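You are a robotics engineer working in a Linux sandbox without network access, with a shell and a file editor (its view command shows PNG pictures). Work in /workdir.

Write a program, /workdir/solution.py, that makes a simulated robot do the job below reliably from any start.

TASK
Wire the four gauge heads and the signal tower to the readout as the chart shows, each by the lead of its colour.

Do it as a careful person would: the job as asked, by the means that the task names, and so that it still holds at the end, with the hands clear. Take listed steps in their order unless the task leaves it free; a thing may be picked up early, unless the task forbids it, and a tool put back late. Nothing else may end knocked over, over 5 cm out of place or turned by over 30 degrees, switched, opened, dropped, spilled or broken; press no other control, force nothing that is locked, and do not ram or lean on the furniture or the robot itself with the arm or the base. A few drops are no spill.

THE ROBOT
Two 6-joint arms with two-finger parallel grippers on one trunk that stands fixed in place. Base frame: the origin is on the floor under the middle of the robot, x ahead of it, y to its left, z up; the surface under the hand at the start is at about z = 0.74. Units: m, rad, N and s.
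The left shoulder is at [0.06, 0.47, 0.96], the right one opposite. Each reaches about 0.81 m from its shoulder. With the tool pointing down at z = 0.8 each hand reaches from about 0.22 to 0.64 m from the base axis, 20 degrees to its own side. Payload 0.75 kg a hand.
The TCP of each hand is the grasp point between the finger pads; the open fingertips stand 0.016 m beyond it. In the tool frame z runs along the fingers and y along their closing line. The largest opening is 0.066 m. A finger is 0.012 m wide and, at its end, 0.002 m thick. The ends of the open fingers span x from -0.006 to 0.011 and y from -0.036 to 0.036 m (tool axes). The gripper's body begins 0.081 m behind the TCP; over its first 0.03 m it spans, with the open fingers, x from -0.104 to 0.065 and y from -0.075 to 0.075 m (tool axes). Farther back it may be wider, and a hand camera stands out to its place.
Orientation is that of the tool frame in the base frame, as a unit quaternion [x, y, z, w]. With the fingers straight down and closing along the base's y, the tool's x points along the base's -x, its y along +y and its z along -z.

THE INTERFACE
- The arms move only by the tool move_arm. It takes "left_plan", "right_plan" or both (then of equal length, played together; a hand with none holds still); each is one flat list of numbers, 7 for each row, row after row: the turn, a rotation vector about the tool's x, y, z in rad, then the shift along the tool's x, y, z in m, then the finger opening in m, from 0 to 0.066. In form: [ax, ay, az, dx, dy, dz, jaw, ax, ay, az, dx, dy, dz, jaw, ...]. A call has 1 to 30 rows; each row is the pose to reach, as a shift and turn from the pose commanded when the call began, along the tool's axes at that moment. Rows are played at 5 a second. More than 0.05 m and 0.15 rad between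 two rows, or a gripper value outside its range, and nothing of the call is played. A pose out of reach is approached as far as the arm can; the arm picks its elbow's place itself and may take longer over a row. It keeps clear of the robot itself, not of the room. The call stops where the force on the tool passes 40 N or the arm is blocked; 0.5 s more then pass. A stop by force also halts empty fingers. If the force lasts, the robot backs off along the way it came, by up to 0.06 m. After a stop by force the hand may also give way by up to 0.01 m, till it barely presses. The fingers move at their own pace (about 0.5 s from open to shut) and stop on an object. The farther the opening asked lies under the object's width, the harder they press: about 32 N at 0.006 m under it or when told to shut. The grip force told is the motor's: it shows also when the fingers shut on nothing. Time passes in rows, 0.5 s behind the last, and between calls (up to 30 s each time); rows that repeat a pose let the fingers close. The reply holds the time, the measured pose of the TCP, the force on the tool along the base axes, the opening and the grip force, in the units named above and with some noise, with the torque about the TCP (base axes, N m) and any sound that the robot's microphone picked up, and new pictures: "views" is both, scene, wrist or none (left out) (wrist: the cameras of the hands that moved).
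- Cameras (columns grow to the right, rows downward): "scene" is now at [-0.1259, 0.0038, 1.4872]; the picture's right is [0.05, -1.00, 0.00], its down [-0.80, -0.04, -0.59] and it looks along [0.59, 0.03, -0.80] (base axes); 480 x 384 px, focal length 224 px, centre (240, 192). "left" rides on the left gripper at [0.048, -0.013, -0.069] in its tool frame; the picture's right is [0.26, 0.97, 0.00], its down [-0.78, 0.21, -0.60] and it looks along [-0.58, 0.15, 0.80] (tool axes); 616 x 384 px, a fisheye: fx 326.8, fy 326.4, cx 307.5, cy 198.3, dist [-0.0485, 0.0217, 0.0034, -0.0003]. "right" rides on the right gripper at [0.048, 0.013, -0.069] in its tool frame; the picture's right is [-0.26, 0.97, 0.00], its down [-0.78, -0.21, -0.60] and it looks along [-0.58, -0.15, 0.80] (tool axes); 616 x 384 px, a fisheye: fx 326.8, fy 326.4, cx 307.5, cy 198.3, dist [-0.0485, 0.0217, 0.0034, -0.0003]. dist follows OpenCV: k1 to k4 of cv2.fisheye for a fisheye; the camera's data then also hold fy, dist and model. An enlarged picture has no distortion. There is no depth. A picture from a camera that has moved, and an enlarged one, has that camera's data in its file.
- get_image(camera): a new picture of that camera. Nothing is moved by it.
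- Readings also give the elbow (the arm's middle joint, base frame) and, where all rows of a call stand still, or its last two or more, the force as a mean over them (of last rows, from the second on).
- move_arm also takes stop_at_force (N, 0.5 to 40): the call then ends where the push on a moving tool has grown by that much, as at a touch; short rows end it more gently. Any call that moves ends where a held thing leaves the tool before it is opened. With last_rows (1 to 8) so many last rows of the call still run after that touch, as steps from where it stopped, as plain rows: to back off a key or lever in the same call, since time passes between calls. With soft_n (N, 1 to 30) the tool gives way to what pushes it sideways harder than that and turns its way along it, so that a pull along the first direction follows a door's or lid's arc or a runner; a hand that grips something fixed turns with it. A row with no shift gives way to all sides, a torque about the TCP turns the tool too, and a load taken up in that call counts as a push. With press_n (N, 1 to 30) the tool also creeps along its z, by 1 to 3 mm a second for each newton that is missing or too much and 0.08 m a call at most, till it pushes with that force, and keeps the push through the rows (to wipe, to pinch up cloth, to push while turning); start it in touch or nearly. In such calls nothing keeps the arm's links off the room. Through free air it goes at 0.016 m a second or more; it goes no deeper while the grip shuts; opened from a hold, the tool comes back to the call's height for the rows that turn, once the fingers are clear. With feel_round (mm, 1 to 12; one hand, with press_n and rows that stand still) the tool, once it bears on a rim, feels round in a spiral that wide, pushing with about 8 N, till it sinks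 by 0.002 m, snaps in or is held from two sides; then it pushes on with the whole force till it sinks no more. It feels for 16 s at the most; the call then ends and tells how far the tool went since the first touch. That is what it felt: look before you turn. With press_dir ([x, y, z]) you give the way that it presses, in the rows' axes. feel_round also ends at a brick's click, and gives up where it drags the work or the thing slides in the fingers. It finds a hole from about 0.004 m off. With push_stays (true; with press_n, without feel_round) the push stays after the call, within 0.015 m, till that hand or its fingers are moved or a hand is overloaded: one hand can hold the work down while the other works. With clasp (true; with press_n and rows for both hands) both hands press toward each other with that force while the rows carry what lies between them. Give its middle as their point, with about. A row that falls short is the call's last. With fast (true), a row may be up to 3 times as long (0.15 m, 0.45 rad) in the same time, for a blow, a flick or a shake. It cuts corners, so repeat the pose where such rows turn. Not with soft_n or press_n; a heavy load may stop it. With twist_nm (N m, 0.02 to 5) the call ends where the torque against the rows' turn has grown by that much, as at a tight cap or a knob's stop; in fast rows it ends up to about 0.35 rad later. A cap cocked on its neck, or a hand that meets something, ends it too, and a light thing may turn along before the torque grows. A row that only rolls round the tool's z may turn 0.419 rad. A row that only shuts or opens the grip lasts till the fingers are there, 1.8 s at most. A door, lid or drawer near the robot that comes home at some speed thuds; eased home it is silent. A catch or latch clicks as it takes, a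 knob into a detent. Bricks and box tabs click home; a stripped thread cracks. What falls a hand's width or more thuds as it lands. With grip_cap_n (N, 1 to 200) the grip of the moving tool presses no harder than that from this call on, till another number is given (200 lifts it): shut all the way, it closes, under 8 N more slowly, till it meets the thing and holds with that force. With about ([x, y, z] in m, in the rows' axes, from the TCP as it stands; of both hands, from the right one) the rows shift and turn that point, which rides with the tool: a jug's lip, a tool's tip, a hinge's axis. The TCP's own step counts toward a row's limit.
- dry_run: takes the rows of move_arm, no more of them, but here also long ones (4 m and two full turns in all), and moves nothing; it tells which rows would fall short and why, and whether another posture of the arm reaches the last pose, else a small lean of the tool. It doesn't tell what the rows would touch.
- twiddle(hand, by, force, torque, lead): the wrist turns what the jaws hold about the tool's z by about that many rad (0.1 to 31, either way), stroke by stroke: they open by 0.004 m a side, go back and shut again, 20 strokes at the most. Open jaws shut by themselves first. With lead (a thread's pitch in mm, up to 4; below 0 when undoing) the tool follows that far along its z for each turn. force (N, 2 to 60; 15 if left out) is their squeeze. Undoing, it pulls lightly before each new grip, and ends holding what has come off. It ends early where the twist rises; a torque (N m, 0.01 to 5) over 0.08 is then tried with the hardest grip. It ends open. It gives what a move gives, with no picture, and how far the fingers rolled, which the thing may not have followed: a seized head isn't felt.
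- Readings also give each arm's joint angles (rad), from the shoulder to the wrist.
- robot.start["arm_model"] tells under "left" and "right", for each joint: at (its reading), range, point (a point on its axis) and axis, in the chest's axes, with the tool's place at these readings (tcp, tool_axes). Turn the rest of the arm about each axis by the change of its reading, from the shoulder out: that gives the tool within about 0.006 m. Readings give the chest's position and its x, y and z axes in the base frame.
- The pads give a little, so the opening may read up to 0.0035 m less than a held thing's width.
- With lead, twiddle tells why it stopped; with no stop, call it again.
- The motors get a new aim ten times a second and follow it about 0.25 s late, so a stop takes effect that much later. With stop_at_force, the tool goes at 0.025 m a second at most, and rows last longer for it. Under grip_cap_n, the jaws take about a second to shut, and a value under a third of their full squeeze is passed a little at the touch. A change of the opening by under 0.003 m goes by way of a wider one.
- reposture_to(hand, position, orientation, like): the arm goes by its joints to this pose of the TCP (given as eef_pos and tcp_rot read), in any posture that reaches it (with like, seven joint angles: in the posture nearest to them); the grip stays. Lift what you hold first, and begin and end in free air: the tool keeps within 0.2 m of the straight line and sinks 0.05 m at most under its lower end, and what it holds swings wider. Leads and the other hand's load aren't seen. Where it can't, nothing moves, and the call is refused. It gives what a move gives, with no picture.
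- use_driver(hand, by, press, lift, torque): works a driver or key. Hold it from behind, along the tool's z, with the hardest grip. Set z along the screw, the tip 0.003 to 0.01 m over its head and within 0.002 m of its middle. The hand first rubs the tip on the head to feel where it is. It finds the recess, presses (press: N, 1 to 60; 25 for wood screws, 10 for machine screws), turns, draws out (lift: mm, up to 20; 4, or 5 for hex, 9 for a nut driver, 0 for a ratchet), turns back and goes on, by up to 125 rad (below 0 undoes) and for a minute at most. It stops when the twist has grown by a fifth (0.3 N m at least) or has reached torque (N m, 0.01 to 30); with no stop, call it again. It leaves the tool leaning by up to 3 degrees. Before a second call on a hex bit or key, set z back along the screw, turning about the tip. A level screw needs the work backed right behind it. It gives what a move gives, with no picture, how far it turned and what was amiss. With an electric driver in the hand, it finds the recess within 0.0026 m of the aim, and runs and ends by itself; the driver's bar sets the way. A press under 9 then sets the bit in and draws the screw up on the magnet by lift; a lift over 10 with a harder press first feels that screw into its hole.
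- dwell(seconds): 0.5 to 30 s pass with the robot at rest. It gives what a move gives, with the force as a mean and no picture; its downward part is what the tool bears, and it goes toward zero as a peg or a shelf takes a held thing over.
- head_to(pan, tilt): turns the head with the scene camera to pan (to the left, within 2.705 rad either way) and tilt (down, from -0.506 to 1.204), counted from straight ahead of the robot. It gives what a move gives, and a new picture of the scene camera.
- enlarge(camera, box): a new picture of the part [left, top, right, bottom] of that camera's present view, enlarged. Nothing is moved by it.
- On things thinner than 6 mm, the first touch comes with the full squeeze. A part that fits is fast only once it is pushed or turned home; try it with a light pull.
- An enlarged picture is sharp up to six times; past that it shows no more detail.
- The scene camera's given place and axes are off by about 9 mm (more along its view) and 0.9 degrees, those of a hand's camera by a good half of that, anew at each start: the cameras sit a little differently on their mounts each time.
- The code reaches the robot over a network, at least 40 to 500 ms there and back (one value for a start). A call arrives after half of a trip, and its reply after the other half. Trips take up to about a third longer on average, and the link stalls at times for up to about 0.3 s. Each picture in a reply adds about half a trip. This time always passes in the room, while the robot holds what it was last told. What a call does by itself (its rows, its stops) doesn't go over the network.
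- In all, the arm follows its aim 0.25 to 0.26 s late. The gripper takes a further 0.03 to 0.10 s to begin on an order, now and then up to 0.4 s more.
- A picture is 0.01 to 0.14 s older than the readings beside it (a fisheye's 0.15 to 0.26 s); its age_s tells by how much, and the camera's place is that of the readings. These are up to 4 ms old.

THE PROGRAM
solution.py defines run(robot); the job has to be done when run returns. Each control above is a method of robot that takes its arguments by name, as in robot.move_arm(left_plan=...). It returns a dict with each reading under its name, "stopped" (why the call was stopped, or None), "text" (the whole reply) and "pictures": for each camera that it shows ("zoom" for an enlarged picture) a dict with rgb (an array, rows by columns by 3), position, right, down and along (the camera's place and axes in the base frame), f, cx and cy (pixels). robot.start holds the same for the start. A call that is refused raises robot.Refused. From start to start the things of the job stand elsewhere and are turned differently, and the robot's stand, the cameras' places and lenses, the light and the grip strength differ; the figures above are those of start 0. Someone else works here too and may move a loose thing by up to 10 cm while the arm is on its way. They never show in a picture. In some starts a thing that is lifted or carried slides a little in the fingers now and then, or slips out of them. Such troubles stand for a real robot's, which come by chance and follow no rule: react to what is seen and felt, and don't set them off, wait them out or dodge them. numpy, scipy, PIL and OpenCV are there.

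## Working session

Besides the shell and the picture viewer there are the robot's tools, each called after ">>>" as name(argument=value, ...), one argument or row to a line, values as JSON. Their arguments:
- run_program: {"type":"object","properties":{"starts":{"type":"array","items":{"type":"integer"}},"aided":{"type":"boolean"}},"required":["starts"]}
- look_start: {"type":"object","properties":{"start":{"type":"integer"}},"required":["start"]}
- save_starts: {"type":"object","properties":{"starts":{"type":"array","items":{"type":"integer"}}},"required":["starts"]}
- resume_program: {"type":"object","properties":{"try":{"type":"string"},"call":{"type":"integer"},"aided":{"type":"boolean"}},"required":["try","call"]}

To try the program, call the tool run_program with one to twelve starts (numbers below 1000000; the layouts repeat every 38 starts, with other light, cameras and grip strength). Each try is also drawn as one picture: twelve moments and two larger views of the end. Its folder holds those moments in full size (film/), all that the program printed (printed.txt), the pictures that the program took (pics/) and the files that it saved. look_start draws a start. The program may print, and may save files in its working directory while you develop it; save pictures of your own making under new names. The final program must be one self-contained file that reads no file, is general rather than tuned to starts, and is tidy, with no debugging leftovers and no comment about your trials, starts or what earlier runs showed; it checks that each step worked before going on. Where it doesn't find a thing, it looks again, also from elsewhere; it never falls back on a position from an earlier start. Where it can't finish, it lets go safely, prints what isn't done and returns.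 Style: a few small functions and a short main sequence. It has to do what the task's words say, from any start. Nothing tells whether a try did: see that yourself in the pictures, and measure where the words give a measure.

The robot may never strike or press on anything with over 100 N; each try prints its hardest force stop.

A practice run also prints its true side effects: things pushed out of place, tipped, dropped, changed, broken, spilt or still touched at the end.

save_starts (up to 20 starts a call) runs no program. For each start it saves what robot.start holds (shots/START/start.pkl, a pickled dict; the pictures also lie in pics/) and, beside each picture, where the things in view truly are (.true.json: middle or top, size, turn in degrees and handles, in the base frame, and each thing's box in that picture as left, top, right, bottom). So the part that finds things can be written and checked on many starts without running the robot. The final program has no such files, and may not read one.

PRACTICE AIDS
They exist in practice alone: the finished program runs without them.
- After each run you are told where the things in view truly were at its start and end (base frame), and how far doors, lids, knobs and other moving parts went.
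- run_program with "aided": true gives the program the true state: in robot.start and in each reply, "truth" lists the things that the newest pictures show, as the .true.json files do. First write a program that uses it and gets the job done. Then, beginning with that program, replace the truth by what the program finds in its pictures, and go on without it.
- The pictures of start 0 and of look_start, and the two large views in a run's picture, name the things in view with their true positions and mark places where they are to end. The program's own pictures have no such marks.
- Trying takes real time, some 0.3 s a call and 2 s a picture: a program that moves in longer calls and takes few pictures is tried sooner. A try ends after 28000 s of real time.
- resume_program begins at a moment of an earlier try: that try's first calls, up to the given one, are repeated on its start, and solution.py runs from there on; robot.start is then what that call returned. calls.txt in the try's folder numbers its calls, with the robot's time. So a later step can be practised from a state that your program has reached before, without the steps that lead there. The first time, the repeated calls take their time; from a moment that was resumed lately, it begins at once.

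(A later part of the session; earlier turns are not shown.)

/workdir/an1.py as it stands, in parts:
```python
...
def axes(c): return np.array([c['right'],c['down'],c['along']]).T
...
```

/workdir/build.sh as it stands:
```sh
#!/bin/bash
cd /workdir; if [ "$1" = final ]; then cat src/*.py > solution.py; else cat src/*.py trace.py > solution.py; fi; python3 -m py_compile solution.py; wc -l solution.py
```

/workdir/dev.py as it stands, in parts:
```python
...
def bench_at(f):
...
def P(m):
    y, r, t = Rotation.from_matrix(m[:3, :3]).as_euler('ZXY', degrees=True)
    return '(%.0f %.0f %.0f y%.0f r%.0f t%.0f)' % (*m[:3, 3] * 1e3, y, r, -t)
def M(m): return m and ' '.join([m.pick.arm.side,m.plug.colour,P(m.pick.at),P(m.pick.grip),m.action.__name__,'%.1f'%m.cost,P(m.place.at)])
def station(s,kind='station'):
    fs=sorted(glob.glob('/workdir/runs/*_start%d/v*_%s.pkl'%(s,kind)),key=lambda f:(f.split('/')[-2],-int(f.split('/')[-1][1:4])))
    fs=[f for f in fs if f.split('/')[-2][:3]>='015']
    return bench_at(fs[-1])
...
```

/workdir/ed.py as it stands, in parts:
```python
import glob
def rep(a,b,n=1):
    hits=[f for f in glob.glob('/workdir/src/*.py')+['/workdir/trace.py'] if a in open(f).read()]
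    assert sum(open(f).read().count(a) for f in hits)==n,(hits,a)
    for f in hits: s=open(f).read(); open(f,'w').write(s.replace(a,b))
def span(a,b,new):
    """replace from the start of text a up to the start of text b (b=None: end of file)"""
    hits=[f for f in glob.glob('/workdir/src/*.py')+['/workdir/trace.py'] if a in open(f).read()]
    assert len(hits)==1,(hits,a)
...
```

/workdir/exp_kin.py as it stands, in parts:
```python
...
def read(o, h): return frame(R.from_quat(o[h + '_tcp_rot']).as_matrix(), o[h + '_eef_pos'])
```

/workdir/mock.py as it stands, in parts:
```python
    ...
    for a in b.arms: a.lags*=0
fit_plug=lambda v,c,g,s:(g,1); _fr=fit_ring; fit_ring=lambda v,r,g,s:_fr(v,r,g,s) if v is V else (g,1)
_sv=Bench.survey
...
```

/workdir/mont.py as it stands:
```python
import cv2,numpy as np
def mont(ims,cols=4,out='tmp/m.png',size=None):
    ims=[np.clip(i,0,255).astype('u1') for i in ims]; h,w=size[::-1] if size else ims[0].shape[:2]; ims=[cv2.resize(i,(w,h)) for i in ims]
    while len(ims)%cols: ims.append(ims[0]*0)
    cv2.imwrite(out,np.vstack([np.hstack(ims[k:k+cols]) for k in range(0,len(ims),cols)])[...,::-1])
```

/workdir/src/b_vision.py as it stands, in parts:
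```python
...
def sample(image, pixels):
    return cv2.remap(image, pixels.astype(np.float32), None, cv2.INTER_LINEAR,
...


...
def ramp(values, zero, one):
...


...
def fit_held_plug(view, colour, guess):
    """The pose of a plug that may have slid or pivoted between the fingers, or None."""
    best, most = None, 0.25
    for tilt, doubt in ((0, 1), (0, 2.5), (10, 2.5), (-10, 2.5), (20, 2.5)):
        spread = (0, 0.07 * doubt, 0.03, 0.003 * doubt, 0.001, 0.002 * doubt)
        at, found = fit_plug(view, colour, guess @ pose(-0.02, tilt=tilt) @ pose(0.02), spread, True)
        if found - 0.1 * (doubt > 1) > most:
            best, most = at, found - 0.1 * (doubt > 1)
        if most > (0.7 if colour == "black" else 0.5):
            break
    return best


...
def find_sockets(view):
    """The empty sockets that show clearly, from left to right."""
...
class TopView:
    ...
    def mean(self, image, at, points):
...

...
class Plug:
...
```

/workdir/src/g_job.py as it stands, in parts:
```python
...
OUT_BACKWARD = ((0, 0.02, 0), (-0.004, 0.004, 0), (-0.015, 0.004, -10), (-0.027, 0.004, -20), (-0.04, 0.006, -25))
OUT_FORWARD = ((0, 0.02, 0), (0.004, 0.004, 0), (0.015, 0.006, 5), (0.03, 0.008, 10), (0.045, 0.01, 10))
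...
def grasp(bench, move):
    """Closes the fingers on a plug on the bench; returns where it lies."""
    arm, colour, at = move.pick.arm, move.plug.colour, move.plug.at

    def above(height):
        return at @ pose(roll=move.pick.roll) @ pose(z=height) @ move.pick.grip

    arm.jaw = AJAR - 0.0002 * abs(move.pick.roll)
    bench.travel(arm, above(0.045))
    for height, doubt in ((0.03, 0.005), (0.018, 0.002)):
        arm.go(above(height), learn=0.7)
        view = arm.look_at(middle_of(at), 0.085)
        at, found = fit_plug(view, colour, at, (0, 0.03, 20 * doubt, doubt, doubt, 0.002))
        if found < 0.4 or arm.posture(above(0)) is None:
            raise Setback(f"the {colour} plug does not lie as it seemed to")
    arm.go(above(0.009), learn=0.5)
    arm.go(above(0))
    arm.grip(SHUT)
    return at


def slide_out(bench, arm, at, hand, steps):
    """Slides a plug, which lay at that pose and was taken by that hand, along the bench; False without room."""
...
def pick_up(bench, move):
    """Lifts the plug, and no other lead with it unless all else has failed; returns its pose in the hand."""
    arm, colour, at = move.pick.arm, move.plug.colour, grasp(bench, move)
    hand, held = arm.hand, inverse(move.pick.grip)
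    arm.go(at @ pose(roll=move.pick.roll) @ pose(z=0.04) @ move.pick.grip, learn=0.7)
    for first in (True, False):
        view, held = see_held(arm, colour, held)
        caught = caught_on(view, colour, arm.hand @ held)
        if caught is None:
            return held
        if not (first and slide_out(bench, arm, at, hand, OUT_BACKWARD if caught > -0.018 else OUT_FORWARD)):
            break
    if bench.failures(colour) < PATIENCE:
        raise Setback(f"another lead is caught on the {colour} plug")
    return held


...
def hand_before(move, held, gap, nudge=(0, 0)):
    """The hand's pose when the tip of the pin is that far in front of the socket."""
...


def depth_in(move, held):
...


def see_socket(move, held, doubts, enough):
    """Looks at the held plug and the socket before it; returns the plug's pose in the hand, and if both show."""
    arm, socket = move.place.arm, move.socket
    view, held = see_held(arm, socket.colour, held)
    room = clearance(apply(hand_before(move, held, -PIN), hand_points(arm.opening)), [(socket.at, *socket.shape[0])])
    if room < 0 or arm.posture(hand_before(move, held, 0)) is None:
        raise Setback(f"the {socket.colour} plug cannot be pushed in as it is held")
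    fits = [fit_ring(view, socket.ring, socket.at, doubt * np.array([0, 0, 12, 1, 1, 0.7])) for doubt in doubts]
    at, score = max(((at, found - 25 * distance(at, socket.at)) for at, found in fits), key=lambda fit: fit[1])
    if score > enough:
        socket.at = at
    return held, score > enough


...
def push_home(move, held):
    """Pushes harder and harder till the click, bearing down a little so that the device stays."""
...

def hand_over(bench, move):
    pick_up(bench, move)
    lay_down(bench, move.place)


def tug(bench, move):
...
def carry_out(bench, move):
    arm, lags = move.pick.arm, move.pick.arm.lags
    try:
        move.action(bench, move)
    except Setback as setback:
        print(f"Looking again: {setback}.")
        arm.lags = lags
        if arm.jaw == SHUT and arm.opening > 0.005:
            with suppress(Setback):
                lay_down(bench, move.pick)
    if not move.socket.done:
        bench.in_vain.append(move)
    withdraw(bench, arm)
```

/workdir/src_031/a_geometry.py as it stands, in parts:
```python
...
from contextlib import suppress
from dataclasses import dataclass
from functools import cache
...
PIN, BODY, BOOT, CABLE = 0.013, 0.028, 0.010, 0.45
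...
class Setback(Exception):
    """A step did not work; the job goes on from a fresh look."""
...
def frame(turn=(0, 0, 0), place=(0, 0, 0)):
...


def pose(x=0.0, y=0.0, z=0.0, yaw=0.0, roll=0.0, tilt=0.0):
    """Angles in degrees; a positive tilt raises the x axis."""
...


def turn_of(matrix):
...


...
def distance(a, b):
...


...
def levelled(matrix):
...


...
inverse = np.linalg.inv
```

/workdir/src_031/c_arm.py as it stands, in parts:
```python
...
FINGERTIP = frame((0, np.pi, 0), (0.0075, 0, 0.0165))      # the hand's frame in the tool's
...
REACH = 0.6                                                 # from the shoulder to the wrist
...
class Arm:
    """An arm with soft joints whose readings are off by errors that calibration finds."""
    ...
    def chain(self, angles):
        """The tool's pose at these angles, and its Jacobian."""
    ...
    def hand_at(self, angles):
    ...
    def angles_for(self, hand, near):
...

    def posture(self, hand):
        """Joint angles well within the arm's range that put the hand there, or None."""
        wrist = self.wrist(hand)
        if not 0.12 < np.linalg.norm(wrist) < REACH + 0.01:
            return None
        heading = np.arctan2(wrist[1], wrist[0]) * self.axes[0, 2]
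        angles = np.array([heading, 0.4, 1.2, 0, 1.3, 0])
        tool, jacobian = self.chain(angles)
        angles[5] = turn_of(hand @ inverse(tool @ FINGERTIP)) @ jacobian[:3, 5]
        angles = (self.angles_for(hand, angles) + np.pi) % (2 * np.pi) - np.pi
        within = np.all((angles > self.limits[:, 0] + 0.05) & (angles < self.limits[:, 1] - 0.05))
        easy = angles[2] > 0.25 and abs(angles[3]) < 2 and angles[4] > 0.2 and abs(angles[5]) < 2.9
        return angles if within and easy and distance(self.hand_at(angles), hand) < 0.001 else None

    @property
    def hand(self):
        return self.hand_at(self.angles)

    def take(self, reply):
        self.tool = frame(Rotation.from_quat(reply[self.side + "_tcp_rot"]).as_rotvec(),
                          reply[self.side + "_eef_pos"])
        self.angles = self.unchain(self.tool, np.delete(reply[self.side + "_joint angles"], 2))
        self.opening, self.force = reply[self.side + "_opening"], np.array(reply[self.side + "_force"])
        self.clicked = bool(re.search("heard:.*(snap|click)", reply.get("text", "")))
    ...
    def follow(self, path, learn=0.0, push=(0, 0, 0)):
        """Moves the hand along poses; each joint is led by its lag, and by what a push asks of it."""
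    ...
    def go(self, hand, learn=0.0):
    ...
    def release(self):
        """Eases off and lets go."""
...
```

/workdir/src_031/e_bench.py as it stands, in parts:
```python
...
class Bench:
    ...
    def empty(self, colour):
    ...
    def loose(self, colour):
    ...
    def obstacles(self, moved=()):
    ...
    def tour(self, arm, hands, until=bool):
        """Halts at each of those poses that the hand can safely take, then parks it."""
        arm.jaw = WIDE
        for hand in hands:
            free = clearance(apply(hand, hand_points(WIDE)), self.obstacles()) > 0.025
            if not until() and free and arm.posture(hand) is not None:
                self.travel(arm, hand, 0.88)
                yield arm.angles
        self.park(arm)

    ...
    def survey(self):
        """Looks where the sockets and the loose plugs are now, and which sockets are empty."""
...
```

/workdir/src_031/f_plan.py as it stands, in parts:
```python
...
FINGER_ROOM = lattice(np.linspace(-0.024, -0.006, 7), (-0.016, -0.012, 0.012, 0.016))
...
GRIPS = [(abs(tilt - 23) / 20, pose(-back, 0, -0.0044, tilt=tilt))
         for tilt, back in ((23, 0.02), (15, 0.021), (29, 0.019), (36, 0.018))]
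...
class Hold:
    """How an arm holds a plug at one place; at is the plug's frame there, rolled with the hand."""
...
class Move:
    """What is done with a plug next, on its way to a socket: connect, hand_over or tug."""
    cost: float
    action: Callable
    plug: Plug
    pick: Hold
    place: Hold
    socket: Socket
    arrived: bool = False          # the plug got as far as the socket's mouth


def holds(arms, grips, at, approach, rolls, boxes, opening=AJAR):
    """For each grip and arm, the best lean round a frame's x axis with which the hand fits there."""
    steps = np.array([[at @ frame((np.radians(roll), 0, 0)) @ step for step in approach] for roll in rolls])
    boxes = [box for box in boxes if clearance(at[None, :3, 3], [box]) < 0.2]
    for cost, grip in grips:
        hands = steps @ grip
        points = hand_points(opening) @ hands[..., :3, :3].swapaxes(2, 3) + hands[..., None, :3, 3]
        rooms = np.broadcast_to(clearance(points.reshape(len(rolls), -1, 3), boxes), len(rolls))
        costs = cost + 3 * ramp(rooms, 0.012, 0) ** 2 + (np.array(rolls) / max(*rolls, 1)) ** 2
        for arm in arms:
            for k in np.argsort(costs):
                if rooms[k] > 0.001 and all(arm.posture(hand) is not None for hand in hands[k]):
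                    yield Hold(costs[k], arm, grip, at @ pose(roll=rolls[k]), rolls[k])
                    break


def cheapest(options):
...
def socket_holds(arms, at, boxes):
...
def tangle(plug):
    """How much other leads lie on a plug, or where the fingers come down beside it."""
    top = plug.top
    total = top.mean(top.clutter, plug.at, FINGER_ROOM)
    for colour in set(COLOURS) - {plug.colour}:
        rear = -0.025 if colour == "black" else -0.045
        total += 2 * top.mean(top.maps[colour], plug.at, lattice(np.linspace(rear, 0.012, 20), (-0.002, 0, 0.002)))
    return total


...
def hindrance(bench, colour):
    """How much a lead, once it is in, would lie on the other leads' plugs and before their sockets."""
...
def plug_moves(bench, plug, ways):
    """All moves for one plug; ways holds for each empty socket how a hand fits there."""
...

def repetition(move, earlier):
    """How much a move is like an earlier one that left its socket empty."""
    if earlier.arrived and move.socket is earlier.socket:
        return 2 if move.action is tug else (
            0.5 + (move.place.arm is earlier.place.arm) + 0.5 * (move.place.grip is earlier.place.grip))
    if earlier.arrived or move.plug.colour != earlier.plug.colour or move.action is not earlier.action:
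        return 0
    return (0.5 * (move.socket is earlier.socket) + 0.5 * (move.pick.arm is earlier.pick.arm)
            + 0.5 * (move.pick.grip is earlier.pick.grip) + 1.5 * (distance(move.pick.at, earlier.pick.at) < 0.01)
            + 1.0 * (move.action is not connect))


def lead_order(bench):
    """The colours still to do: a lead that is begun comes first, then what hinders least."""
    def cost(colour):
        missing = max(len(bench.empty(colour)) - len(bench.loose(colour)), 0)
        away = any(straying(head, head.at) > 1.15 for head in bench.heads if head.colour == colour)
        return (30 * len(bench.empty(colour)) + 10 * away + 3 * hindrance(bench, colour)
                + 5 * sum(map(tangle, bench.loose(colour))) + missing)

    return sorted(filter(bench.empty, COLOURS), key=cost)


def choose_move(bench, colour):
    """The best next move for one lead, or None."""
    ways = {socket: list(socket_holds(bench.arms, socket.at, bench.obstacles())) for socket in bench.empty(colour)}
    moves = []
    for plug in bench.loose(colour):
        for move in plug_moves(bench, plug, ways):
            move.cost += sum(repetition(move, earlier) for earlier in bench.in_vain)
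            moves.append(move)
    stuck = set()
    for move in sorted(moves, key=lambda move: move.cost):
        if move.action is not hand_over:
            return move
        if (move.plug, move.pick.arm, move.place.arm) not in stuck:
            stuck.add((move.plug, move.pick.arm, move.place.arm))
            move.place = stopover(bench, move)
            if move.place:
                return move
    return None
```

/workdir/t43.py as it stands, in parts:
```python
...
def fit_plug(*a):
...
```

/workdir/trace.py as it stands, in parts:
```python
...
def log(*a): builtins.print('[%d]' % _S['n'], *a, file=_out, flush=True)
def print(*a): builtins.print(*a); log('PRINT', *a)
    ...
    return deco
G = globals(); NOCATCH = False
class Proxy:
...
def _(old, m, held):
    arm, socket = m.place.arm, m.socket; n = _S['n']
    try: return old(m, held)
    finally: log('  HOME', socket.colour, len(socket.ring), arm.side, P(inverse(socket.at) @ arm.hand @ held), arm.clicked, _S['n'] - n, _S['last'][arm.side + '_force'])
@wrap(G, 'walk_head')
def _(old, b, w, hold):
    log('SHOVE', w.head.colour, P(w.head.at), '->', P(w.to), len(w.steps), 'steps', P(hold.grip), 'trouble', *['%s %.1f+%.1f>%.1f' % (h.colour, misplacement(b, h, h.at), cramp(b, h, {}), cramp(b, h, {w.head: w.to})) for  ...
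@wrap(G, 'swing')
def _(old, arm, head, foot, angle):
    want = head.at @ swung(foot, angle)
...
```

View /workdir/tmp/m.png

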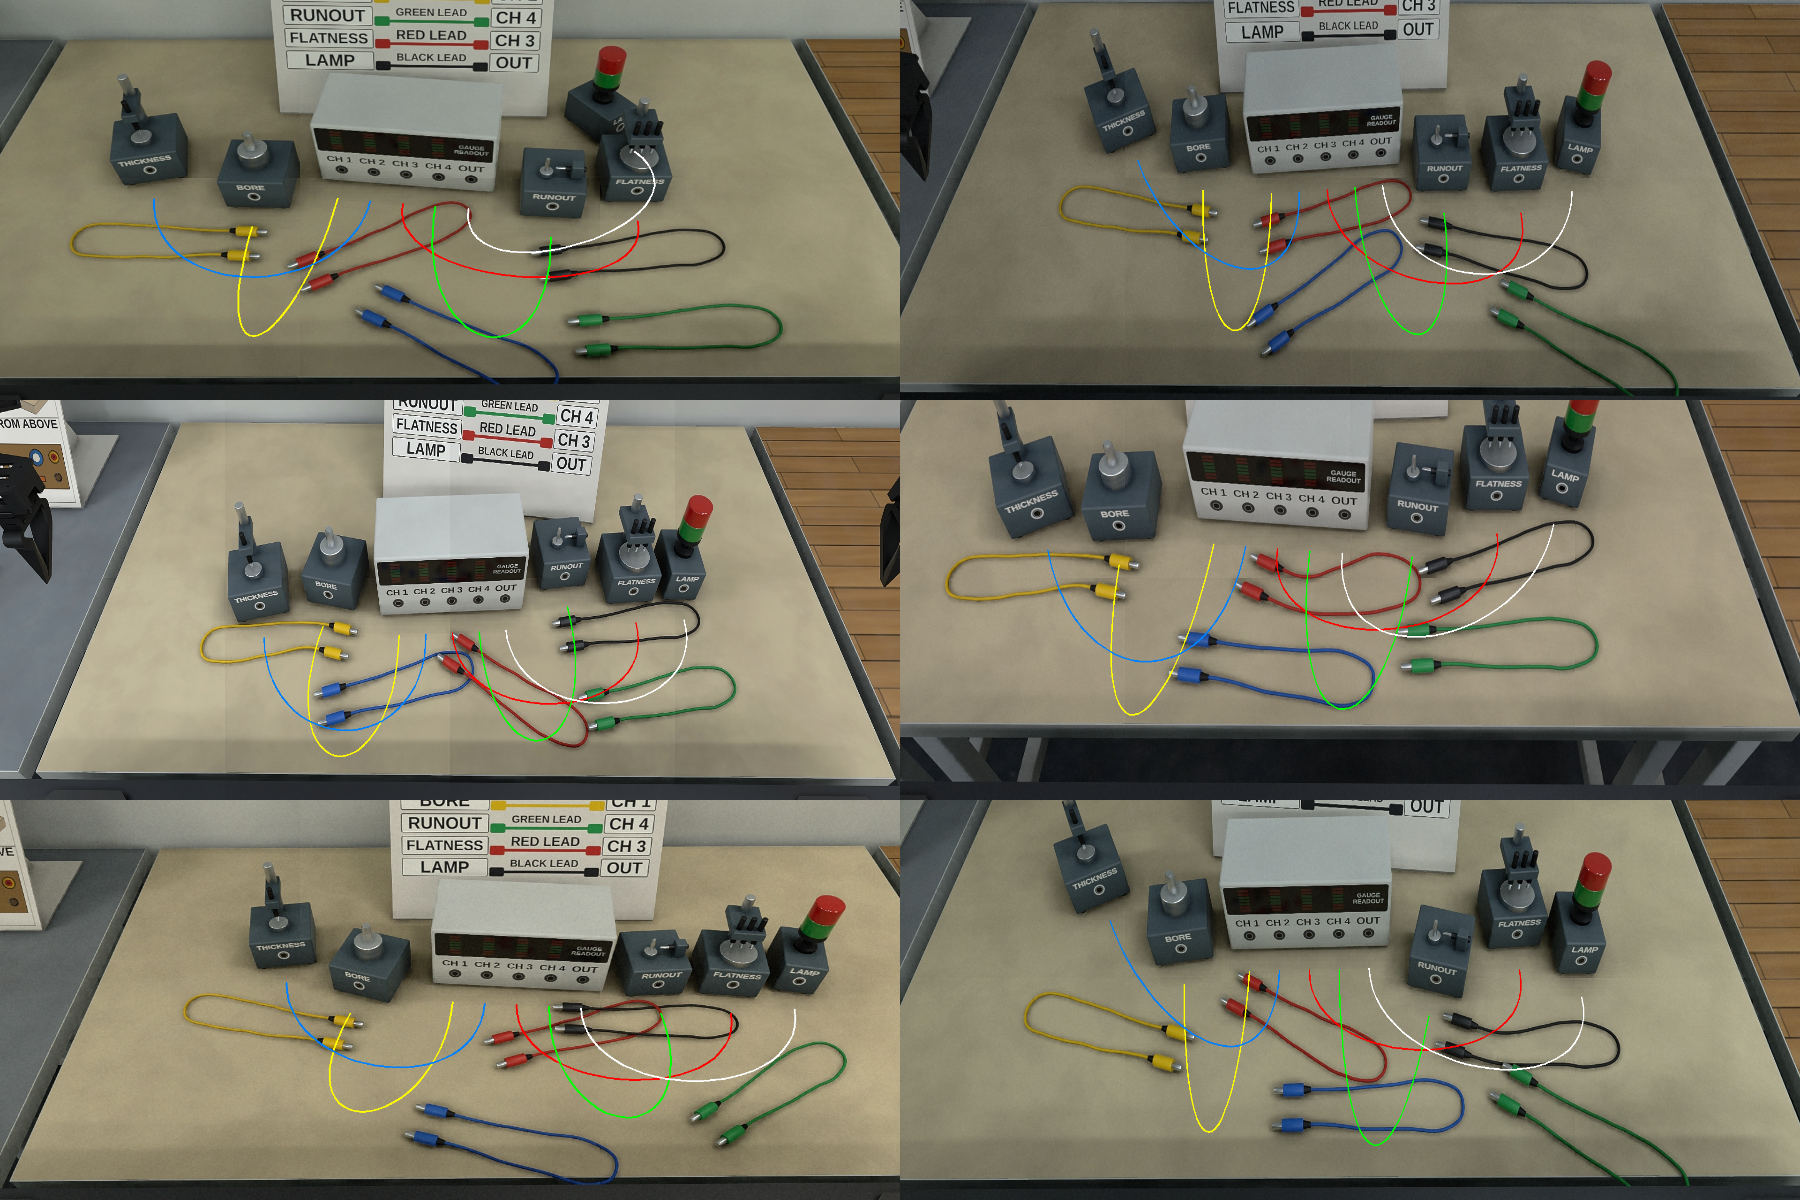

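```bash
cd /workdir && grep -n "CAUGHT" runs/03*/out.txt | sed 's/runs.//; s/.out.txt//' | tr -s ' ' | tr '\n' ';'; cat > t45.py <<'EOF'
from dev import *
# false/true rates of the seated-plug fit
rng=random.Random(0); fs=rng.sample(glob.glob('runs/029*/v*_survey.pkl')+glob.glob('runs/031*/v*_survey.pkl'),36)+['runs/031_start41/v037_survey.pkl']
R=[]
for f in fs:
    b,v=bench_at(f); seen=find_sockets(v)
    for s in b.sockets:
        if s.colour!='black' and rng.random()<.7: continue
        at,found=fit_plug(v,s.colour,s.at@pose(-.003),(0,0,.05,.004,.002,0))
        R.append((s.colour=='black',s.done,any(distance(s.at,o.at)<.012 for o in seen),found,f,len(s.ring)))
for k in (0,1):
    for d in (0,1):
        x=[r[3] for r in R if r[0]==k and r[1]==d]; print('black',k,'done',d,len(x),np.percentile(x,(0,5,50,95,100)),'seen',sum(r[2] for r in R if r[0]==k and r[1]==d))
print([r for r in R if not r[1] and not r[2]])
EOF
time python3 t45.py
```

```text
030_start32:188:[200] CAUGHT 10;031_start41:1247:[1642] CAUGHT -13;031_start72:325:[356] CAUGHT 9;031_start84:230:[274] CAUGHT 9;031_start84:262:[307] CAUGHT -11;black 0 done 0 50 [0.    0.    0.097 0.188 0.389] seen 50
black 0 done 1 35 [0.424 0.542 0.618 0.724 0.771] seen 0
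black 1 done 0 31 [0.076 0.115 0.208 0.681 0.708] seen 18
black 1 done 1 43 [0.021 0.283 0.542 0.644 0.667] seen 0
[(True, False, False, np.float64(0.20833333333333334), 'runs/029_start37/v003_survey.pkl', 2), (True, False, False, np.float64(0.7083333333333334), 'runs/031_start41/v085_survey.pkl', 1), (True, False, False, np.float64(0.2847222222222222), 'runs/031_start41/v215_survey.pkl', 1), (True, False, False, np.float64(0.0763888888888889), 'runs/031_start60/v005_survey.pkl', 2), (True, False, False, np.float64(0.6805555555555556), 'runs/031_start41/v037_survey.pkl', 1), (True, False, False, np.float64(0.3333333333333333), 'runs/031_start41/v257_survey.pkl', 1), (True, False, False, np.float64(0.2013888888888889), 'runs/031_start84/v006_survey.pkl', 2), (True, False, False, np.float64(0.14583333333333334), 'runs/031_start57/v025_survey.pkl', 2), (True, False, False, np.float64(0.125), 'runs/031_start57/v005_survey.pkl', 2), (True, False, False, np.float64(0.18055555555555555), 'runs/031_start59/v005_survey.pkl', 2), (True, False, False, np.float64(0.19444444444444445), 'runs/029_start30/v020_survey.pkl', 2), (True, False, False, np.float64(0.3194444444444444), 'runs/031_start41/v175_survey.pkl', 1), (True, False, False, np.float64(0.6805555555555556), 'runs/031_start41/v037_survey.pkl', 1)]
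real	1m1.931s
user	0m58.153s
sys	0m3.965s
```

```bash
cd /workdir && cat > tmp/e.py <<'EOF'
from ed import *
rep('best, most = None, 0.25','best, most = None, 0.31')
rep('found - 0.1 * (doubt > 1)','found - 0.04 * (doubt > 1)',2)
rep('if most > (0.7 if colour','if most > (0.76 if colour')
# B
span('    def posture(self, hand):','    @property\n    def hand(self)','''    def posture(self, hand, spare=0.0):
        """Joint angles that put the hand there with so many rad to spare, or None."""
        wrist = self.wrist(hand)
        if not 0.12 < np.linalg.norm(wrist) < REACH + 0.02:
            return None
        heading = np.arctan2(wrist[1], wrist[0]) * self.axes[0, 2]
        angles = np.array([heading, 0.4, 1.2, 0, 1.3, 0])
        tool, jacobian = self.chain(angles)
        angles[5] = turn_of(hand @ inverse(tool @ FINGERTIP)) @ jacobian[:3, 5]
        angles = (self.angles_for(hand, angles) + np.pi) % (2 * np.pi) - np.pi
        room = min(*angles - self.limits[:, 0], *self.limits[:, 1] - angles,
                   angles[2] - 0.17, 2.08 - abs(angles[3]), (angles[4] - 0.04) / 2, (3.06 - abs(angles[5])) / 2)
        return angles if room > 0.03 + spare and distance(self.hand_at(angles), hand) < 0.001 else None

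''')
rep('all(arm.posture(hand) is not None for hand in hands[k])','all(arm.posture(hand, 0.045) is not None for hand in hands[k])')
rep('if not until() and free and arm.posture(hand) is not None:','if not until() and free and arm.posture(hand, 0.045) is not None:')
rep('arm.posture(hand_before(move, held, 0)) is None','arm.posture(hand_before(move, held, -PIN)) is None')
# C
rep('''def repetition(move''','''def reseats(bench, ways):
    """Moves for a plug that was left in its socket without a click."""
    for socket in ways.keys() & {move.socket for move in bench.in_vain if move.arrived}:
        at, found = fit_plug(bench.view, socket.colour, socket.at @ pose(-0.003), (0, 0, 0.05, 0.004, 0.002, 0))
        for hold in ways[socket] if found > 0.45 else ():
            yield Move(hold.cost - 6, reseat, Plug(at, socket.colour, bench.top), hold, hold, socket)


def repetition(move''')
rep('''    moves = []
    for plug in bench.loose(colour):
        for move in plug_moves(bench, plug, ways):
            move.cost += sum(repetition(move, earlier) for earlier in bench.in_vain)
            moves.append(move)
''','''    moves = [*reseats(bench, ways), *(move for plug in bench.loose(colour) for move in plug_moves(bench, plug, ways))]
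    for move in moves:
        move.cost += sum(repetition(move, earlier) for earlier in bench.in_vain)
''')
rep('connect, hand_over or tug."""','connect, reseat, hand_over or tug."""')
rep('''def hand_over(bench''','''def reseat(bench, move):
    """A plug that stays in its socket without a click under the hardest push is home already."""
    at = grasp(bench, move)
    if move.pick.arm.opening > 0.009:
        with suppress(Setback):
            push_home(move, inverse(move.pick.arm.hand) @ at)
        move.socket.done = True


def hand_over(bench''')
# D
rep('''        if found < 0.4 or arm.posture(above(0)) is None:
            raise Setback(f"the {colour} plug does not lie as it seemed to")
    arm.go(above(0.009), learn=0.5)
    arm.go(above(0))
''','''        if arm.posture(above(0)) is None:
            at = levelled(at)
        if found < 0.4 or arm.posture(above(0)) is None:
            raise Setback(f"the {colour} plug does not lie as it seemed to")
    arm.go(above(0.01), learn=0.5)
    for height in (0.0045, 0.0001 * abs(move.pick.roll)):
        if arm.force[2] < 7:
            arm.go(above(height))
''')
# E
rep('''    """The colours still to do: a lead that is begun comes first, then what hinders least."""''','''    """The colours still to do: a lead that is begun comes first, then what hinders least, from right to left."""''')
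rep('''        return (30 * len(bench.empty(colour)) + 10 * away + 3 * hindrance(bench, colour)
''','''        rightness = [port.colour for port in bench.ports].index(colour)
        return (40 * len(bench.empty(colour)) + 14 * away + 3 * hindrance(bench, colour) - 1.7 * rightness
''')
# F
rep('''        bench.in_vain.append(move)
''','''        bench.in_vain.append(replace(move, plug=replace(move.plug, top=None)))
''')
rep('import dataclass','import dataclass, replace')
# G
rep('''        if not (first and slide_out(bench, arm, at, hand, OUT_BACKWARD if caught > -0.018 else OUT_FORWARD)):
''','''        steps = OUT_BACKWARD if caught > -0.007 else OUT_FORWARD if caught < -0.023 else None
        if not (first and steps and slide_out(bench, arm, at, hand, steps)):
''')
rep('''(-0.002, 0, 0.002)))
    return total''','''(-0.002, 0, 0.002)))
        total += max(top.mean(top.maps[colour], plug.at, FINGER_ROOM * (1, 0.65, 1)) - 0.08, 0)
    return total''')
EOF
PYTHONPATH=. python3 tmp/e.py
cat > t46.py <<'EOF'
from dev import *
import dev
old={}; exec(''.join(open(f).read() for f in sorted(glob.glob('src_031/*.py'))),old)
newp=Arm.posture; oldp=lambda s,h,sp=0: old['Arm'].posture(s,h)
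for s in range(38):
    b,v=station(s); b.survey(); out=[]
    for k in b.sockets:
        c=[]
        for p in (oldp,newp):
            Arm.posture=p; h=cheapest(socket_holds(b.arms,k.at,b.obstacles())); c.append(h.cost if h else 99)
        if abs(c[0]-c[1])>.05: out.append('%s%d %.1f>%.1f'%(k.colour,len(k.ring),*c))
    dt=['%s %.2f>%.2f'%(p.colour,old['tangle'](p),tangle(p)) for p in b.plugs if tangle(p)-old['tangle'](p)>.03]
    order=''
    while (o:=lead_order(b)):
        order+=dict(red='R',yellow='Y',green='G',blue='B',black='K')[o[0]]; b.plugs=[p for p in b.plugs if p.colour!=o[0]]
        for k in b.empty(o[0]): k.done=True
    print(s,order,out,dt,flush=True)
EOF
time python3 t46.py
```

```text
0 KGRYB [] ['red 0.02>0.06', 'red 0.04>0.17', 'yellow 0.00>0.08', 'yellow 0.02>0.15', 'green 0.12>0.24', 'blue 0.08>0.26', 'blue 0.02>0.05']
1 KGRYB [] ['red 0.09>0.13', 'red 0.11>0.26', 'yellow 0.01>0.06', 'yellow 0.01>0.07', 'blue 0.01>0.10', 'blue 0.00>0.05']
2 KGRYB [] ['red 0.09>0.19', 'red 0.13>0.33', 'yellow 0.04>0.24', 'yellow 0.10>0.28', 'green 0.04>0.10', 'blue 0.04>0.25']
3 KGRYB [] ['red 0.18>0.25', 'red 0.17>0.22', 'yellow 0.01>0.11', 'yellow 0.03>0.14', 'green 0.06>0.24', 'blue 0.01>0.11', 'blue 0.00>0.03']
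4 KGRYB [] ['red 0.01>0.14', 'blue 0.01>0.06']
5 KGRYB [] ['red 0.13>0.18', 'blue 0.01>0.06']
6 KGRYB [] ['red 0.38>0.62', 'red 0.56>0.75', 'blue 0.15>0.22']
7 KGRYB [] ['red 0.02>0.09', 'red 0.02>0.15', 'yellow 0.01>0.07', 'green 0.09>0.25', 'blue 0.03>0.18', 'blue 0.01>0.14']
8 KGRYB [] ['red 0.01>0.13', 'red 0.01>0.07', 'yellow 0.01>0.06', 'blue 0.03>0.08', 'blue 0.12>0.33']
9 KGRYB [] ['blue 0.01>0.06', 'blue 0.00>0.06']
10 KGRYB [] ['red 0.01>0.11', 'red 0.06>0.14', 'yellow 0.02>0.10', 'yellow 0.11>0.17', 'blue 0.03>0.09', 'blue 0.02>0.06']
11 KGRYB [] ['red 0.05>0.20', 'red 0.05>0.19', 'yellow 0.03>0.17', 'yellow 0.01>0.07', 'blue 0.01>0.09', 'blue 0.00>0.04']
12 KGRYB [] ['red 0.01>0.06', 'red 0.01>0.05', 'blue 0.01>0.08', 'blue 0.04>0.15']
13 KGRYB [] ['yellow 0.02>0.06', 'blue 0.09>0.23', 'blue 0.02>0.13']
14 KGRYB [] ['red 0.01>0.05', 'yellow 0.01>0.11', 'yellow 0.03>0.13', 'green 0.04>0.08', 'blue 0.12>0.35', 'blue 0.03>0.11']
15 KGRYB [] ['red 0.00>0.07', 'red 0.01>0.08', 'yellow 0.03>0.13', 'yellow 0.03>0.11', 'green 0.02>0.11', 'blue 0.04>0.13', 'black 0.39>0.50']
16 KGRYB [] ['red 0.01>0.09', 'red 0.02>0.09', 'green 0.06>0.22', 'blue 0.07>0.25']
17 KGRYB [] ['red 0.03>0.18', 'red 0.03>0.12', 'yellow 0.14>0.24', 'yellow 0.23>0.27', 'green 0.00>0.05', 'green 0.46>0.73', 'blue 0.02>0.11']
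18 KGRYB [] ['red 0.01>0.09', 'red 0.02>0.05', 'yellow 0.01>0.06', 'yellow 0.00>0.11', 'blue 0.03>0.12']
19 KGRYB [] ['red 0.01>0.12', 'red 0.01>0.14', 'yellow 0.02>0.10', 'blue 0.07>0.13']
20 KGRYB [] ['red 0.01>0.04', 'green 0.14>0.31', 'blue 0.03>0.09', 'blue 0.01>0.12']
21 KGRYB [] ['red 0.15>0.20', 'yellow 0.01>0.07', 'blue 0.01>0.06']
22 KGRYB [] ['blue 0.01>0.13']
23 KGRYB [] ['red 0.01>0.09', 'red 0.01>0.11', 'yellow 0.21>0.37', 'yellow 0.21>0.36', 'green 0.07>0.19', 'blue 0.07>0.15', 'blue 0.20>0.36']
24 YBKGR [] ['red 0.01>0.08', 'red 0.01>0.12', 'blue 0.04>0.12', 'blue 0.00>0.07']
25 KGRYB [] ['red 0.02>0.10', 'red 0.05>0.18', 'yellow 0.03>0.13', 'yellow 0.02>0.10', 'green 0.14>0.24', 'blue 0.05>0.16', 'blue 0.01>0.05']
26 KGRYB [] ['red 0.21>0.27', 'red 0.45>0.66', 'yellow 0.05>0.11', 'yellow 0.01>0.05', 'green 0.09>0.31']
27 KGRYB [] ['red 0.02>0.15', 'red 0.02>0.17', 'yellow 0.05>0.19', 'yellow 0.14>0.25', 'green 0.22>0.39', 'blue 0.00>0.15', 'blue 0.07>0.17']
28 KGRYB [] ['red 0.03>0.17', 'red 0.02>0.13', 'yellow 0.01>0.10', 'yellow 0.04>0.13', 'blue 0.07>0.20', 'blue 0.01>0.07']
29 KGRYB [] ['red 0.03>0.14', 'red 0.03>0.15', 'yellow 0.03>0.10', 'yellow 0.07>0.17']
30 KGRYB [] ['red 0.02>0.08', 'red 0.06>0.18', 'yellow 0.14>0.26', 'yellow 0.23>0.33', 'blue 0.04>0.08', 'black 0.44>0.48']
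31 KGRYB [] ['red 0.09>0.14', 'red 0.07>0.20', 'blue 0.01>0.05']
32 KGRYB [] ['red 0.03>0.06', 'blue 0.04>0.07']
33 KGRYB [] ['red 0.01>0.12', 'red 0.05>0.18', 'blue 0.04>0.13', 'blue 0.12>0.24']
34 KGRYB [] ['red 0.13>0.17', 'red 0.14>0.23', 'yellow 0.01>0.08']
35 KGRYB [] ['red 0.12>0.28', 'red 0.11>0.20', 'yellow 0.02>0.13', 'yellow 0.08>0.18', 'green 0.35>0.52', 'green 0.67>0.89', 'blue 0.00>0.06']
36 KGRYB ['black2 0.1>0.0'] ['yellow 0.03>0.10', 'blue 0.02>0.09']
37 KGRYB [] ['red 0.08>0.18', 'red 0.09>0.14', 'green 0.03>0.19', 'blue 0.10>0.21']
real	4m56.187s
user	4m52.428s
sys	0m7.971s
```

```bash
cd /workdir && cat > tmp/e.py <<'EOF'
from ed import *
rep('''        total += max(top.mean(top.maps[colour], plug.at, FINGER_ROOM * (1, 0.65, 1)) - 0.08, 0)
''','''        total += top.mean(top.maps[colour], plug.at, FINGER_ROOM * (1, 0.65, 1)) * (colour != "black")
''')
EOF
PYTHONPATH=. python3 tmp/e.py
cat > t47.py <<'EOF'
from dev import *
b,v=station(41); a=b.arms[1]
at=pose(.5363,-.0236,.77,-5.9)
for c,g in GRIPS:
    h=at@pose(-.004)@g; print(P(h),np.linalg.norm(a.wrist(h)),a.posture(h,-1))
for x,y,z,t in ((.4932,-.0183,.7645,24.4),(.505,-.0209,.7646,21.6),(.5159,-.0221,.7646,21.6),(.521,-.0216,.7641,21.1)):
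    h=pose(x,y,z,-7.1,0,t); print(P(h),np.linalg.norm(a.wrist(h)),a.posture(h,-1),a.angles_for(h,np.array([.8,1,.5,0,1,0])))
print(a.errors)
EOF
python3 t47.py
```

```text
(512 -21 766 y-6 r0 t23) 0.5913876888573578 [ 0.882  1.137  0.661 -0.372  1.125  1.049]
(511 -21 766 y-6 r0 t15) 0.607357340843785 [ 0.844  1.34   0.22  -0.221  1.414  0.907]
(513 -21 766 y-6 r0 t29) 0.5807277308630121 [ 0.91   1.085  0.796 -0.504  1.018  1.166]
(514 -21 766 y-6 r0 t36) 0.5697547812272042 [ 0.943  1.052  0.91  -0.678  0.934  1.325]
(493 -18 764 y-7 r0 t24) 0.5804944739783446 [ 0.92   1.073  0.798 -0.421  1.068  1.149] [ 0.92   1.073  0.798 -0.421  1.068  1.149]
(505 -21 765 y-7 r0 t22) 0.5908796810070386 [ 0.886  1.132  0.668 -0.353  1.143  1.066] [ 0.886  1.132  0.668 -0.353  1.143  1.066]
(516 -22 765 y-7 r0 t22) 0.5968992782038058 [ 0.871  1.179  0.573 -0.344  1.183  1.033] [ 0.871  1.179  0.573 -0.344  1.183  1.033]
(521 -22 764 y-7 r0 t21) 0.6015516545340703 [ 0.862  1.226  0.478 -0.329  1.229  1.006] [ 0.862  1.225  0.478 -0.329  1.229  1.006]
[ 0.    -0.008 -0.003  0.008  0.026  0.051  0.001  0.002 -0.003  0.003 -0.003 -0.001]
```

```bash
cd /workdir && cat > tmp/e.py <<'EOF'
from ed import *
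rep('''                    yield Hold(costs[k], arm, grip, at @ pose(roll=rolls[k]), rolls[k])
''','''                    stretch = ramp(np.linalg.norm(arm.wrist(hands[k, 0])), REACH - 0.018, REACH - 0.004)
                    yield Hold(costs[k] + 2 * stretch, arm, grip, at @ pose(roll=rolls[k]), rolls[k])
''')
EOF
PYTHONPATH=. python3 tmp/e.py; ./build.sh; python3 mock.py runs/015_start4 70; grep -c . tmp/mock/out.txt; grep "CRASH\|Trace\|MOVE\|PRINT" tmp/mock/out.txt | cut -c1-170
cat > t48.py <<'EOF'
from dev import *
b,v=bench_at('runs/031_start41/v037_survey.pkl'); b.survey(); s=[p for p in b.ports if p.colour=='black'][0]
m=choose_move(b,'black'); print(M(m)); b.in_vain.append(replace(m,socket=s,arrived=True)); print(M(choose_move(b,'black')))
EOF
python3 t48.py
```

```text
1932 solution.py
CRASH TypeError('<lambda>() takes 4 positional arguments but 5 were given')
10 55
43
[3] MOVE right black (414.6 -129.5 747.3 y75.0 r0.0 t-0.0) grip (-20.0 0.0 -4.4 y-0.0 r0.0 t23.0) connect (490.2 -33.4 770.0 y3.1 r0.0 t-0.0) costs 0.6 0.0 0.0 tangle 0.0
[14] PRINT CRASH TypeError('<lambda>() takes 4 positional arguments but 5 were given')
[14] Traceback (most recent call last):
[14] PRINT 10 55
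right black (469 -136 747 y-15 r0 t-0) (-19 0 -4 y-0 r0 t29) connect 1.1 (552 -33 770 y-1 r0 t-0)
left black (552 -33 770 y-1 r-24 t-0) (-20 0 -4 y-0 r0 t23) reseat -5.2 (552 -33 770 y-1 r-24 t-0)
```

```bash
cd /workdir && sed -i 's/fit_plug=lambda v,c,g,s:/fit_plug=lambda v,c,g,s,*a:/' mock.py && cat > tmp/e.py <<'EOF'
from ed import *
rep('G = globals(); NOCATCH = False','G = globals(); NOCATCH = False; LEAVE = {3: 0, 4: 5, 7: 5, 8: 0}')
rep('''    arm, socket = m.place.arm, m.socket; n = _S['n']
''','''    arm, socket = m.place.arm, m.socket; n = _S['n']
    if m.action is connect:
        _S['homes'] = _S.get('homes', 0) + 1
        if _S['homes'] in LEAVE:
            if LEAVE[_S['homes']]: arm.follow([frame(place=(PIN - short - depth_in(m, held)) * socket.at[:3, 0]) @ arm.hand for short in (0.006, 0.003)], push=2 * socket.at[:3, 0])
            else: old(m, held)
            log('  LEAVE', depth_in(m, held), arm.clicked); arm.release(); raise Setback('test')
''')
EOF
PYTHONPATH=. python3 tmp/e.py; ./build.sh; python3 mock.py runs/015_start4 70;  grep "CRASH\|Trace\|MOVE\|PRINT" tmp/mock/out.txt | cut -c1-170
```

```text
1938 solution.py
Looking again: another lead is caught on the green plug.
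Looking again: another lead is caught on the green plug.
Looking again: another lead is caught on the green plug.
Not done: the red lead is plugged in at 0 of its 2 ends.
Not done: the yellow lead is plugged in at 0 of its 2 ends.
Not done: the green lead is plugged in at 0 of its 2 ends.
Not done: the blue lead is plugged in at 0 of its 2 ends.
77 434
[3] MOVE right black (414.6 -129.5 747.3 y75.0 r0.0 t-0.0) grip (-20.0 0.0 -4.4 y-0.0 r0.0 t23.0) connect (490.2 -33.4 770.0 y3.1 r0.0 t-0.0) costs 0.6 0.0 0.0 tangle 0.0
[26] MOVE right black (450.4 -155.2 747.3 y80.0 r-8.0 t0.0) grip (-20.0 0.0 -4.4 y-0.0 r0.0 t23.0) connect (541.0 -355.9 770.0 y-16.8 r0.0 t-0.0) costs 1.0 0.1 0.0 tangle
[49] MOVE right green (320.0 -134.9 747.3 y120.0 r0.0 t-0.0) grip (-20.0 0.0 -4.4 y-0.0 r0.0 t23.0) connect (499.6 -130.3 770.0 y-13.5 r8.0 t-0.0) costs 0.9 0.0 0.0 tangl
[60] PRINT Looking again: another lead is caught on the green plug.
[65] MOVE right green (283.1 -154.3 747.3 y115.0 r0.0 t-0.0) grip (-20.0 0.0 -4.4 y-0.0 r0.0 t23.0) connect (487.7 12.6 770.0 y3.1 r0.0 t-0.0) costs 2.1 0.0 0.0 tangle 0.
[76] PRINT Looking again: another lead is caught on the green plug.
[81] MOVE right green (320.0 -134.9 747.3 y120.0 r0.0 t-0.0) grip (-20.0 0.0 -4.4 y-0.0 r0.0 t23.0) hand_over (310.0 -90.0 747.3 y-90.0 r0.0 t-0.0) costs 3.5 0.0 0.0 tang
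[92] PRINT Looking again: another lead is caught on the green plug.
[97] PRINT Not done: the red lead is plugged in at 0 of its 2 ends.
[97] PRINT Not done: the yellow lead is plugged in at 0 of its 2 ends.
[97] PRINT Not done: the green lead is plugged in at 0 of its 2 ends.
[97] PRINT Not done: the blue lead is plugged in at 0 of its 2 ends.
[97] PRINT 77 434
```

>>> run_program(
  starts=[42,43],
)

```text
start 42: the program ran to its end; ended at 1082 s after 637 calls; force stops 0; side effects: none; picture: runs/032_start42/film.png
truly, at the start (base frame, m): blue lead middle [0.364, -0.033, 0.744]; blue plug middle [0.289, 0.085, 0.747], turned 23.0 degrees; blue plug middle [0.335, 0.096, 0.747], turned 29.0 degrees; yellow lead middle [0.443, 0.411, 0.743]; yellow plug middle [0.37, 0.295, 0.747], turned -18.0 degrees; yellow plug middle [0.41, 0.278, 0.747], turned 154.0 degrees; green lead middle [0.369, -0.272, 0.744]; green plug middle [0.286, -0.163, 0.747], turned 27.0 degrees; green plug middle [0.324, -0.143, 0.747], turned 29.0 degrees; red lead middle [0.386, 0.036, 0.743]; red plug middle [0.37, 0.172, 0.747], turned 173.0 degrees; red plug middle [0.414, 0.17, 0.747], turned 173.0 degrees; black lead middle [0.385, -0.28, 0.745]; black plug middle [0.409, -0.14, 0.747], turned 164.0 degrees; black plug middle [0.445, -0.166, 0.747], turned -11.0 degrees; gauge readout middle [0.541, 0.063, 0.8], turned -87.0 degrees
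truly, at the end (base frame, m): blue lead middle [0.455, 0.206, 0.78]; blue plug middle [0.466, 0.104, 0.77], turned -91.0 degrees; blue plug middle [0.498, 0.416, 0.77], turned -82.0 degrees; yellow lead middle [0.401, 0.238, 0.752]; yellow plug middle [0.541, 0.254, 0.77], turned -84.0 degrees; yellow plug middle [0.464, 0.151, 0.77], turned -90.0 degrees; green lead middle [0.365, -0.103, 0.753]; green plug middle [0.471, 0.012, 0.769], turned -75.0 degrees; green plug middle [0.484, -0.126, 0.77], turned 73.0 degrees; red lead middle [0.49, -0.063, 0.792]; red plug middle [0.468, 0.059, 0.77], turned 81.0 degrees; black lead middle [0.401, -0.198, 0.754]; black plug middle [0.473, -0.033, 0.77], turned 92.0 degrees; black plug middle [0.525, -0.349, 0.77], turned 72.0 degrees; thickness head middle [0.556, 0.424, 0.815], turned -83.0 degrees; signal tower middle [0.58, -0.366, 0.814], turned -107.0 degrees
Looking again: test.
Looking again: test.
Looking again: test.
Looking again: test.

start 43: the program ran to its end; ended at 794 s after 652 calls; force stops 0; side effects: none; picture: runs/032_start43/film.png
truly, at the start (base frame, m): blue lead middle [0.363, 0.071, 0.743]; blue plug middle [0.303, 0.193, 0.747], turned -168.0 degrees; blue plug middle [0.344, 0.206, 0.747], turned 28.0 degrees; yellow lead middle [0.429, 0.336, 0.743]; yellow plug middle [0.404, 0.208, 0.747], turned -11.0 degrees; yellow plug middle [0.446, 0.198, 0.747], turned 165.0 degrees; green lead middle [0.348, -0.352, 0.743]; green plug middle [0.298, -0.225, 0.747], turned -172.0 degrees; green plug middle [0.341, -0.216, 0.747], turned 17.0 degrees; red lead middle [0.333, -0.112, 0.743]; red plug middle [0.387, 0.013, 0.747], turned 141.0 degrees; red plug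 middle [0.424, -0.011, 0.747], turned 140.0 degrees; black lead middle [0.463, -0.323, 0.743]; black plug middle [0.418, -0.195, 0.747], turned -175.0 degrees; black plug middle [0.462, -0.187, 0.747], turned 16.0 degrees; gauge readout middle [0.539, 0.015, 0.8], turned -87.0 degrees
truly, at the end (base frame, m): blue lead middle [0.419, 0.169, 0.762]; blue plug middle [0.463, 0.058, 0.77], turned -92.0 degrees; blue plug middle [0.455, 0.337, 0.77], turned 105.0 degrees; yellow lead middle [0.342, 0.155, 0.75]; yellow plug middle [0.461, 0.103, 0.77], turned -92.0 degrees; yellow plug middle [0.476, 0.229, 0.77], turned 26.0 degrees; green lead middle [0.384, -0.155, 0.764]; green plug middle [0.469, -0.035, 0.771], turned 96.0 degrees; green plug middle [0.515, -0.19, 0.77], turned 100.0 degrees; red lead middle [0.399, -0.141, 0.756]; red plug middle [0.487, -0.306, 0.77], turned -85.0 degrees; red plug middle [0.466, 0.011, 0.77], turned 93.0 degrees; black lead middle [0.37, -0.216, 0.759]; black plug middle [0.47, -0.081, 0.77], turned -82.0 degrees; black plug middle [0.493, -0.371, 0.77], turned -109.0 degrees; thickness head middle [0.511, 0.351, 0.815], turned -77.0 degrees
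Looking again: test.
Looking again: test.
Looking again: the green plug cannot be pushed in as it is held.
Looking again: test.
Looking again: test.
```

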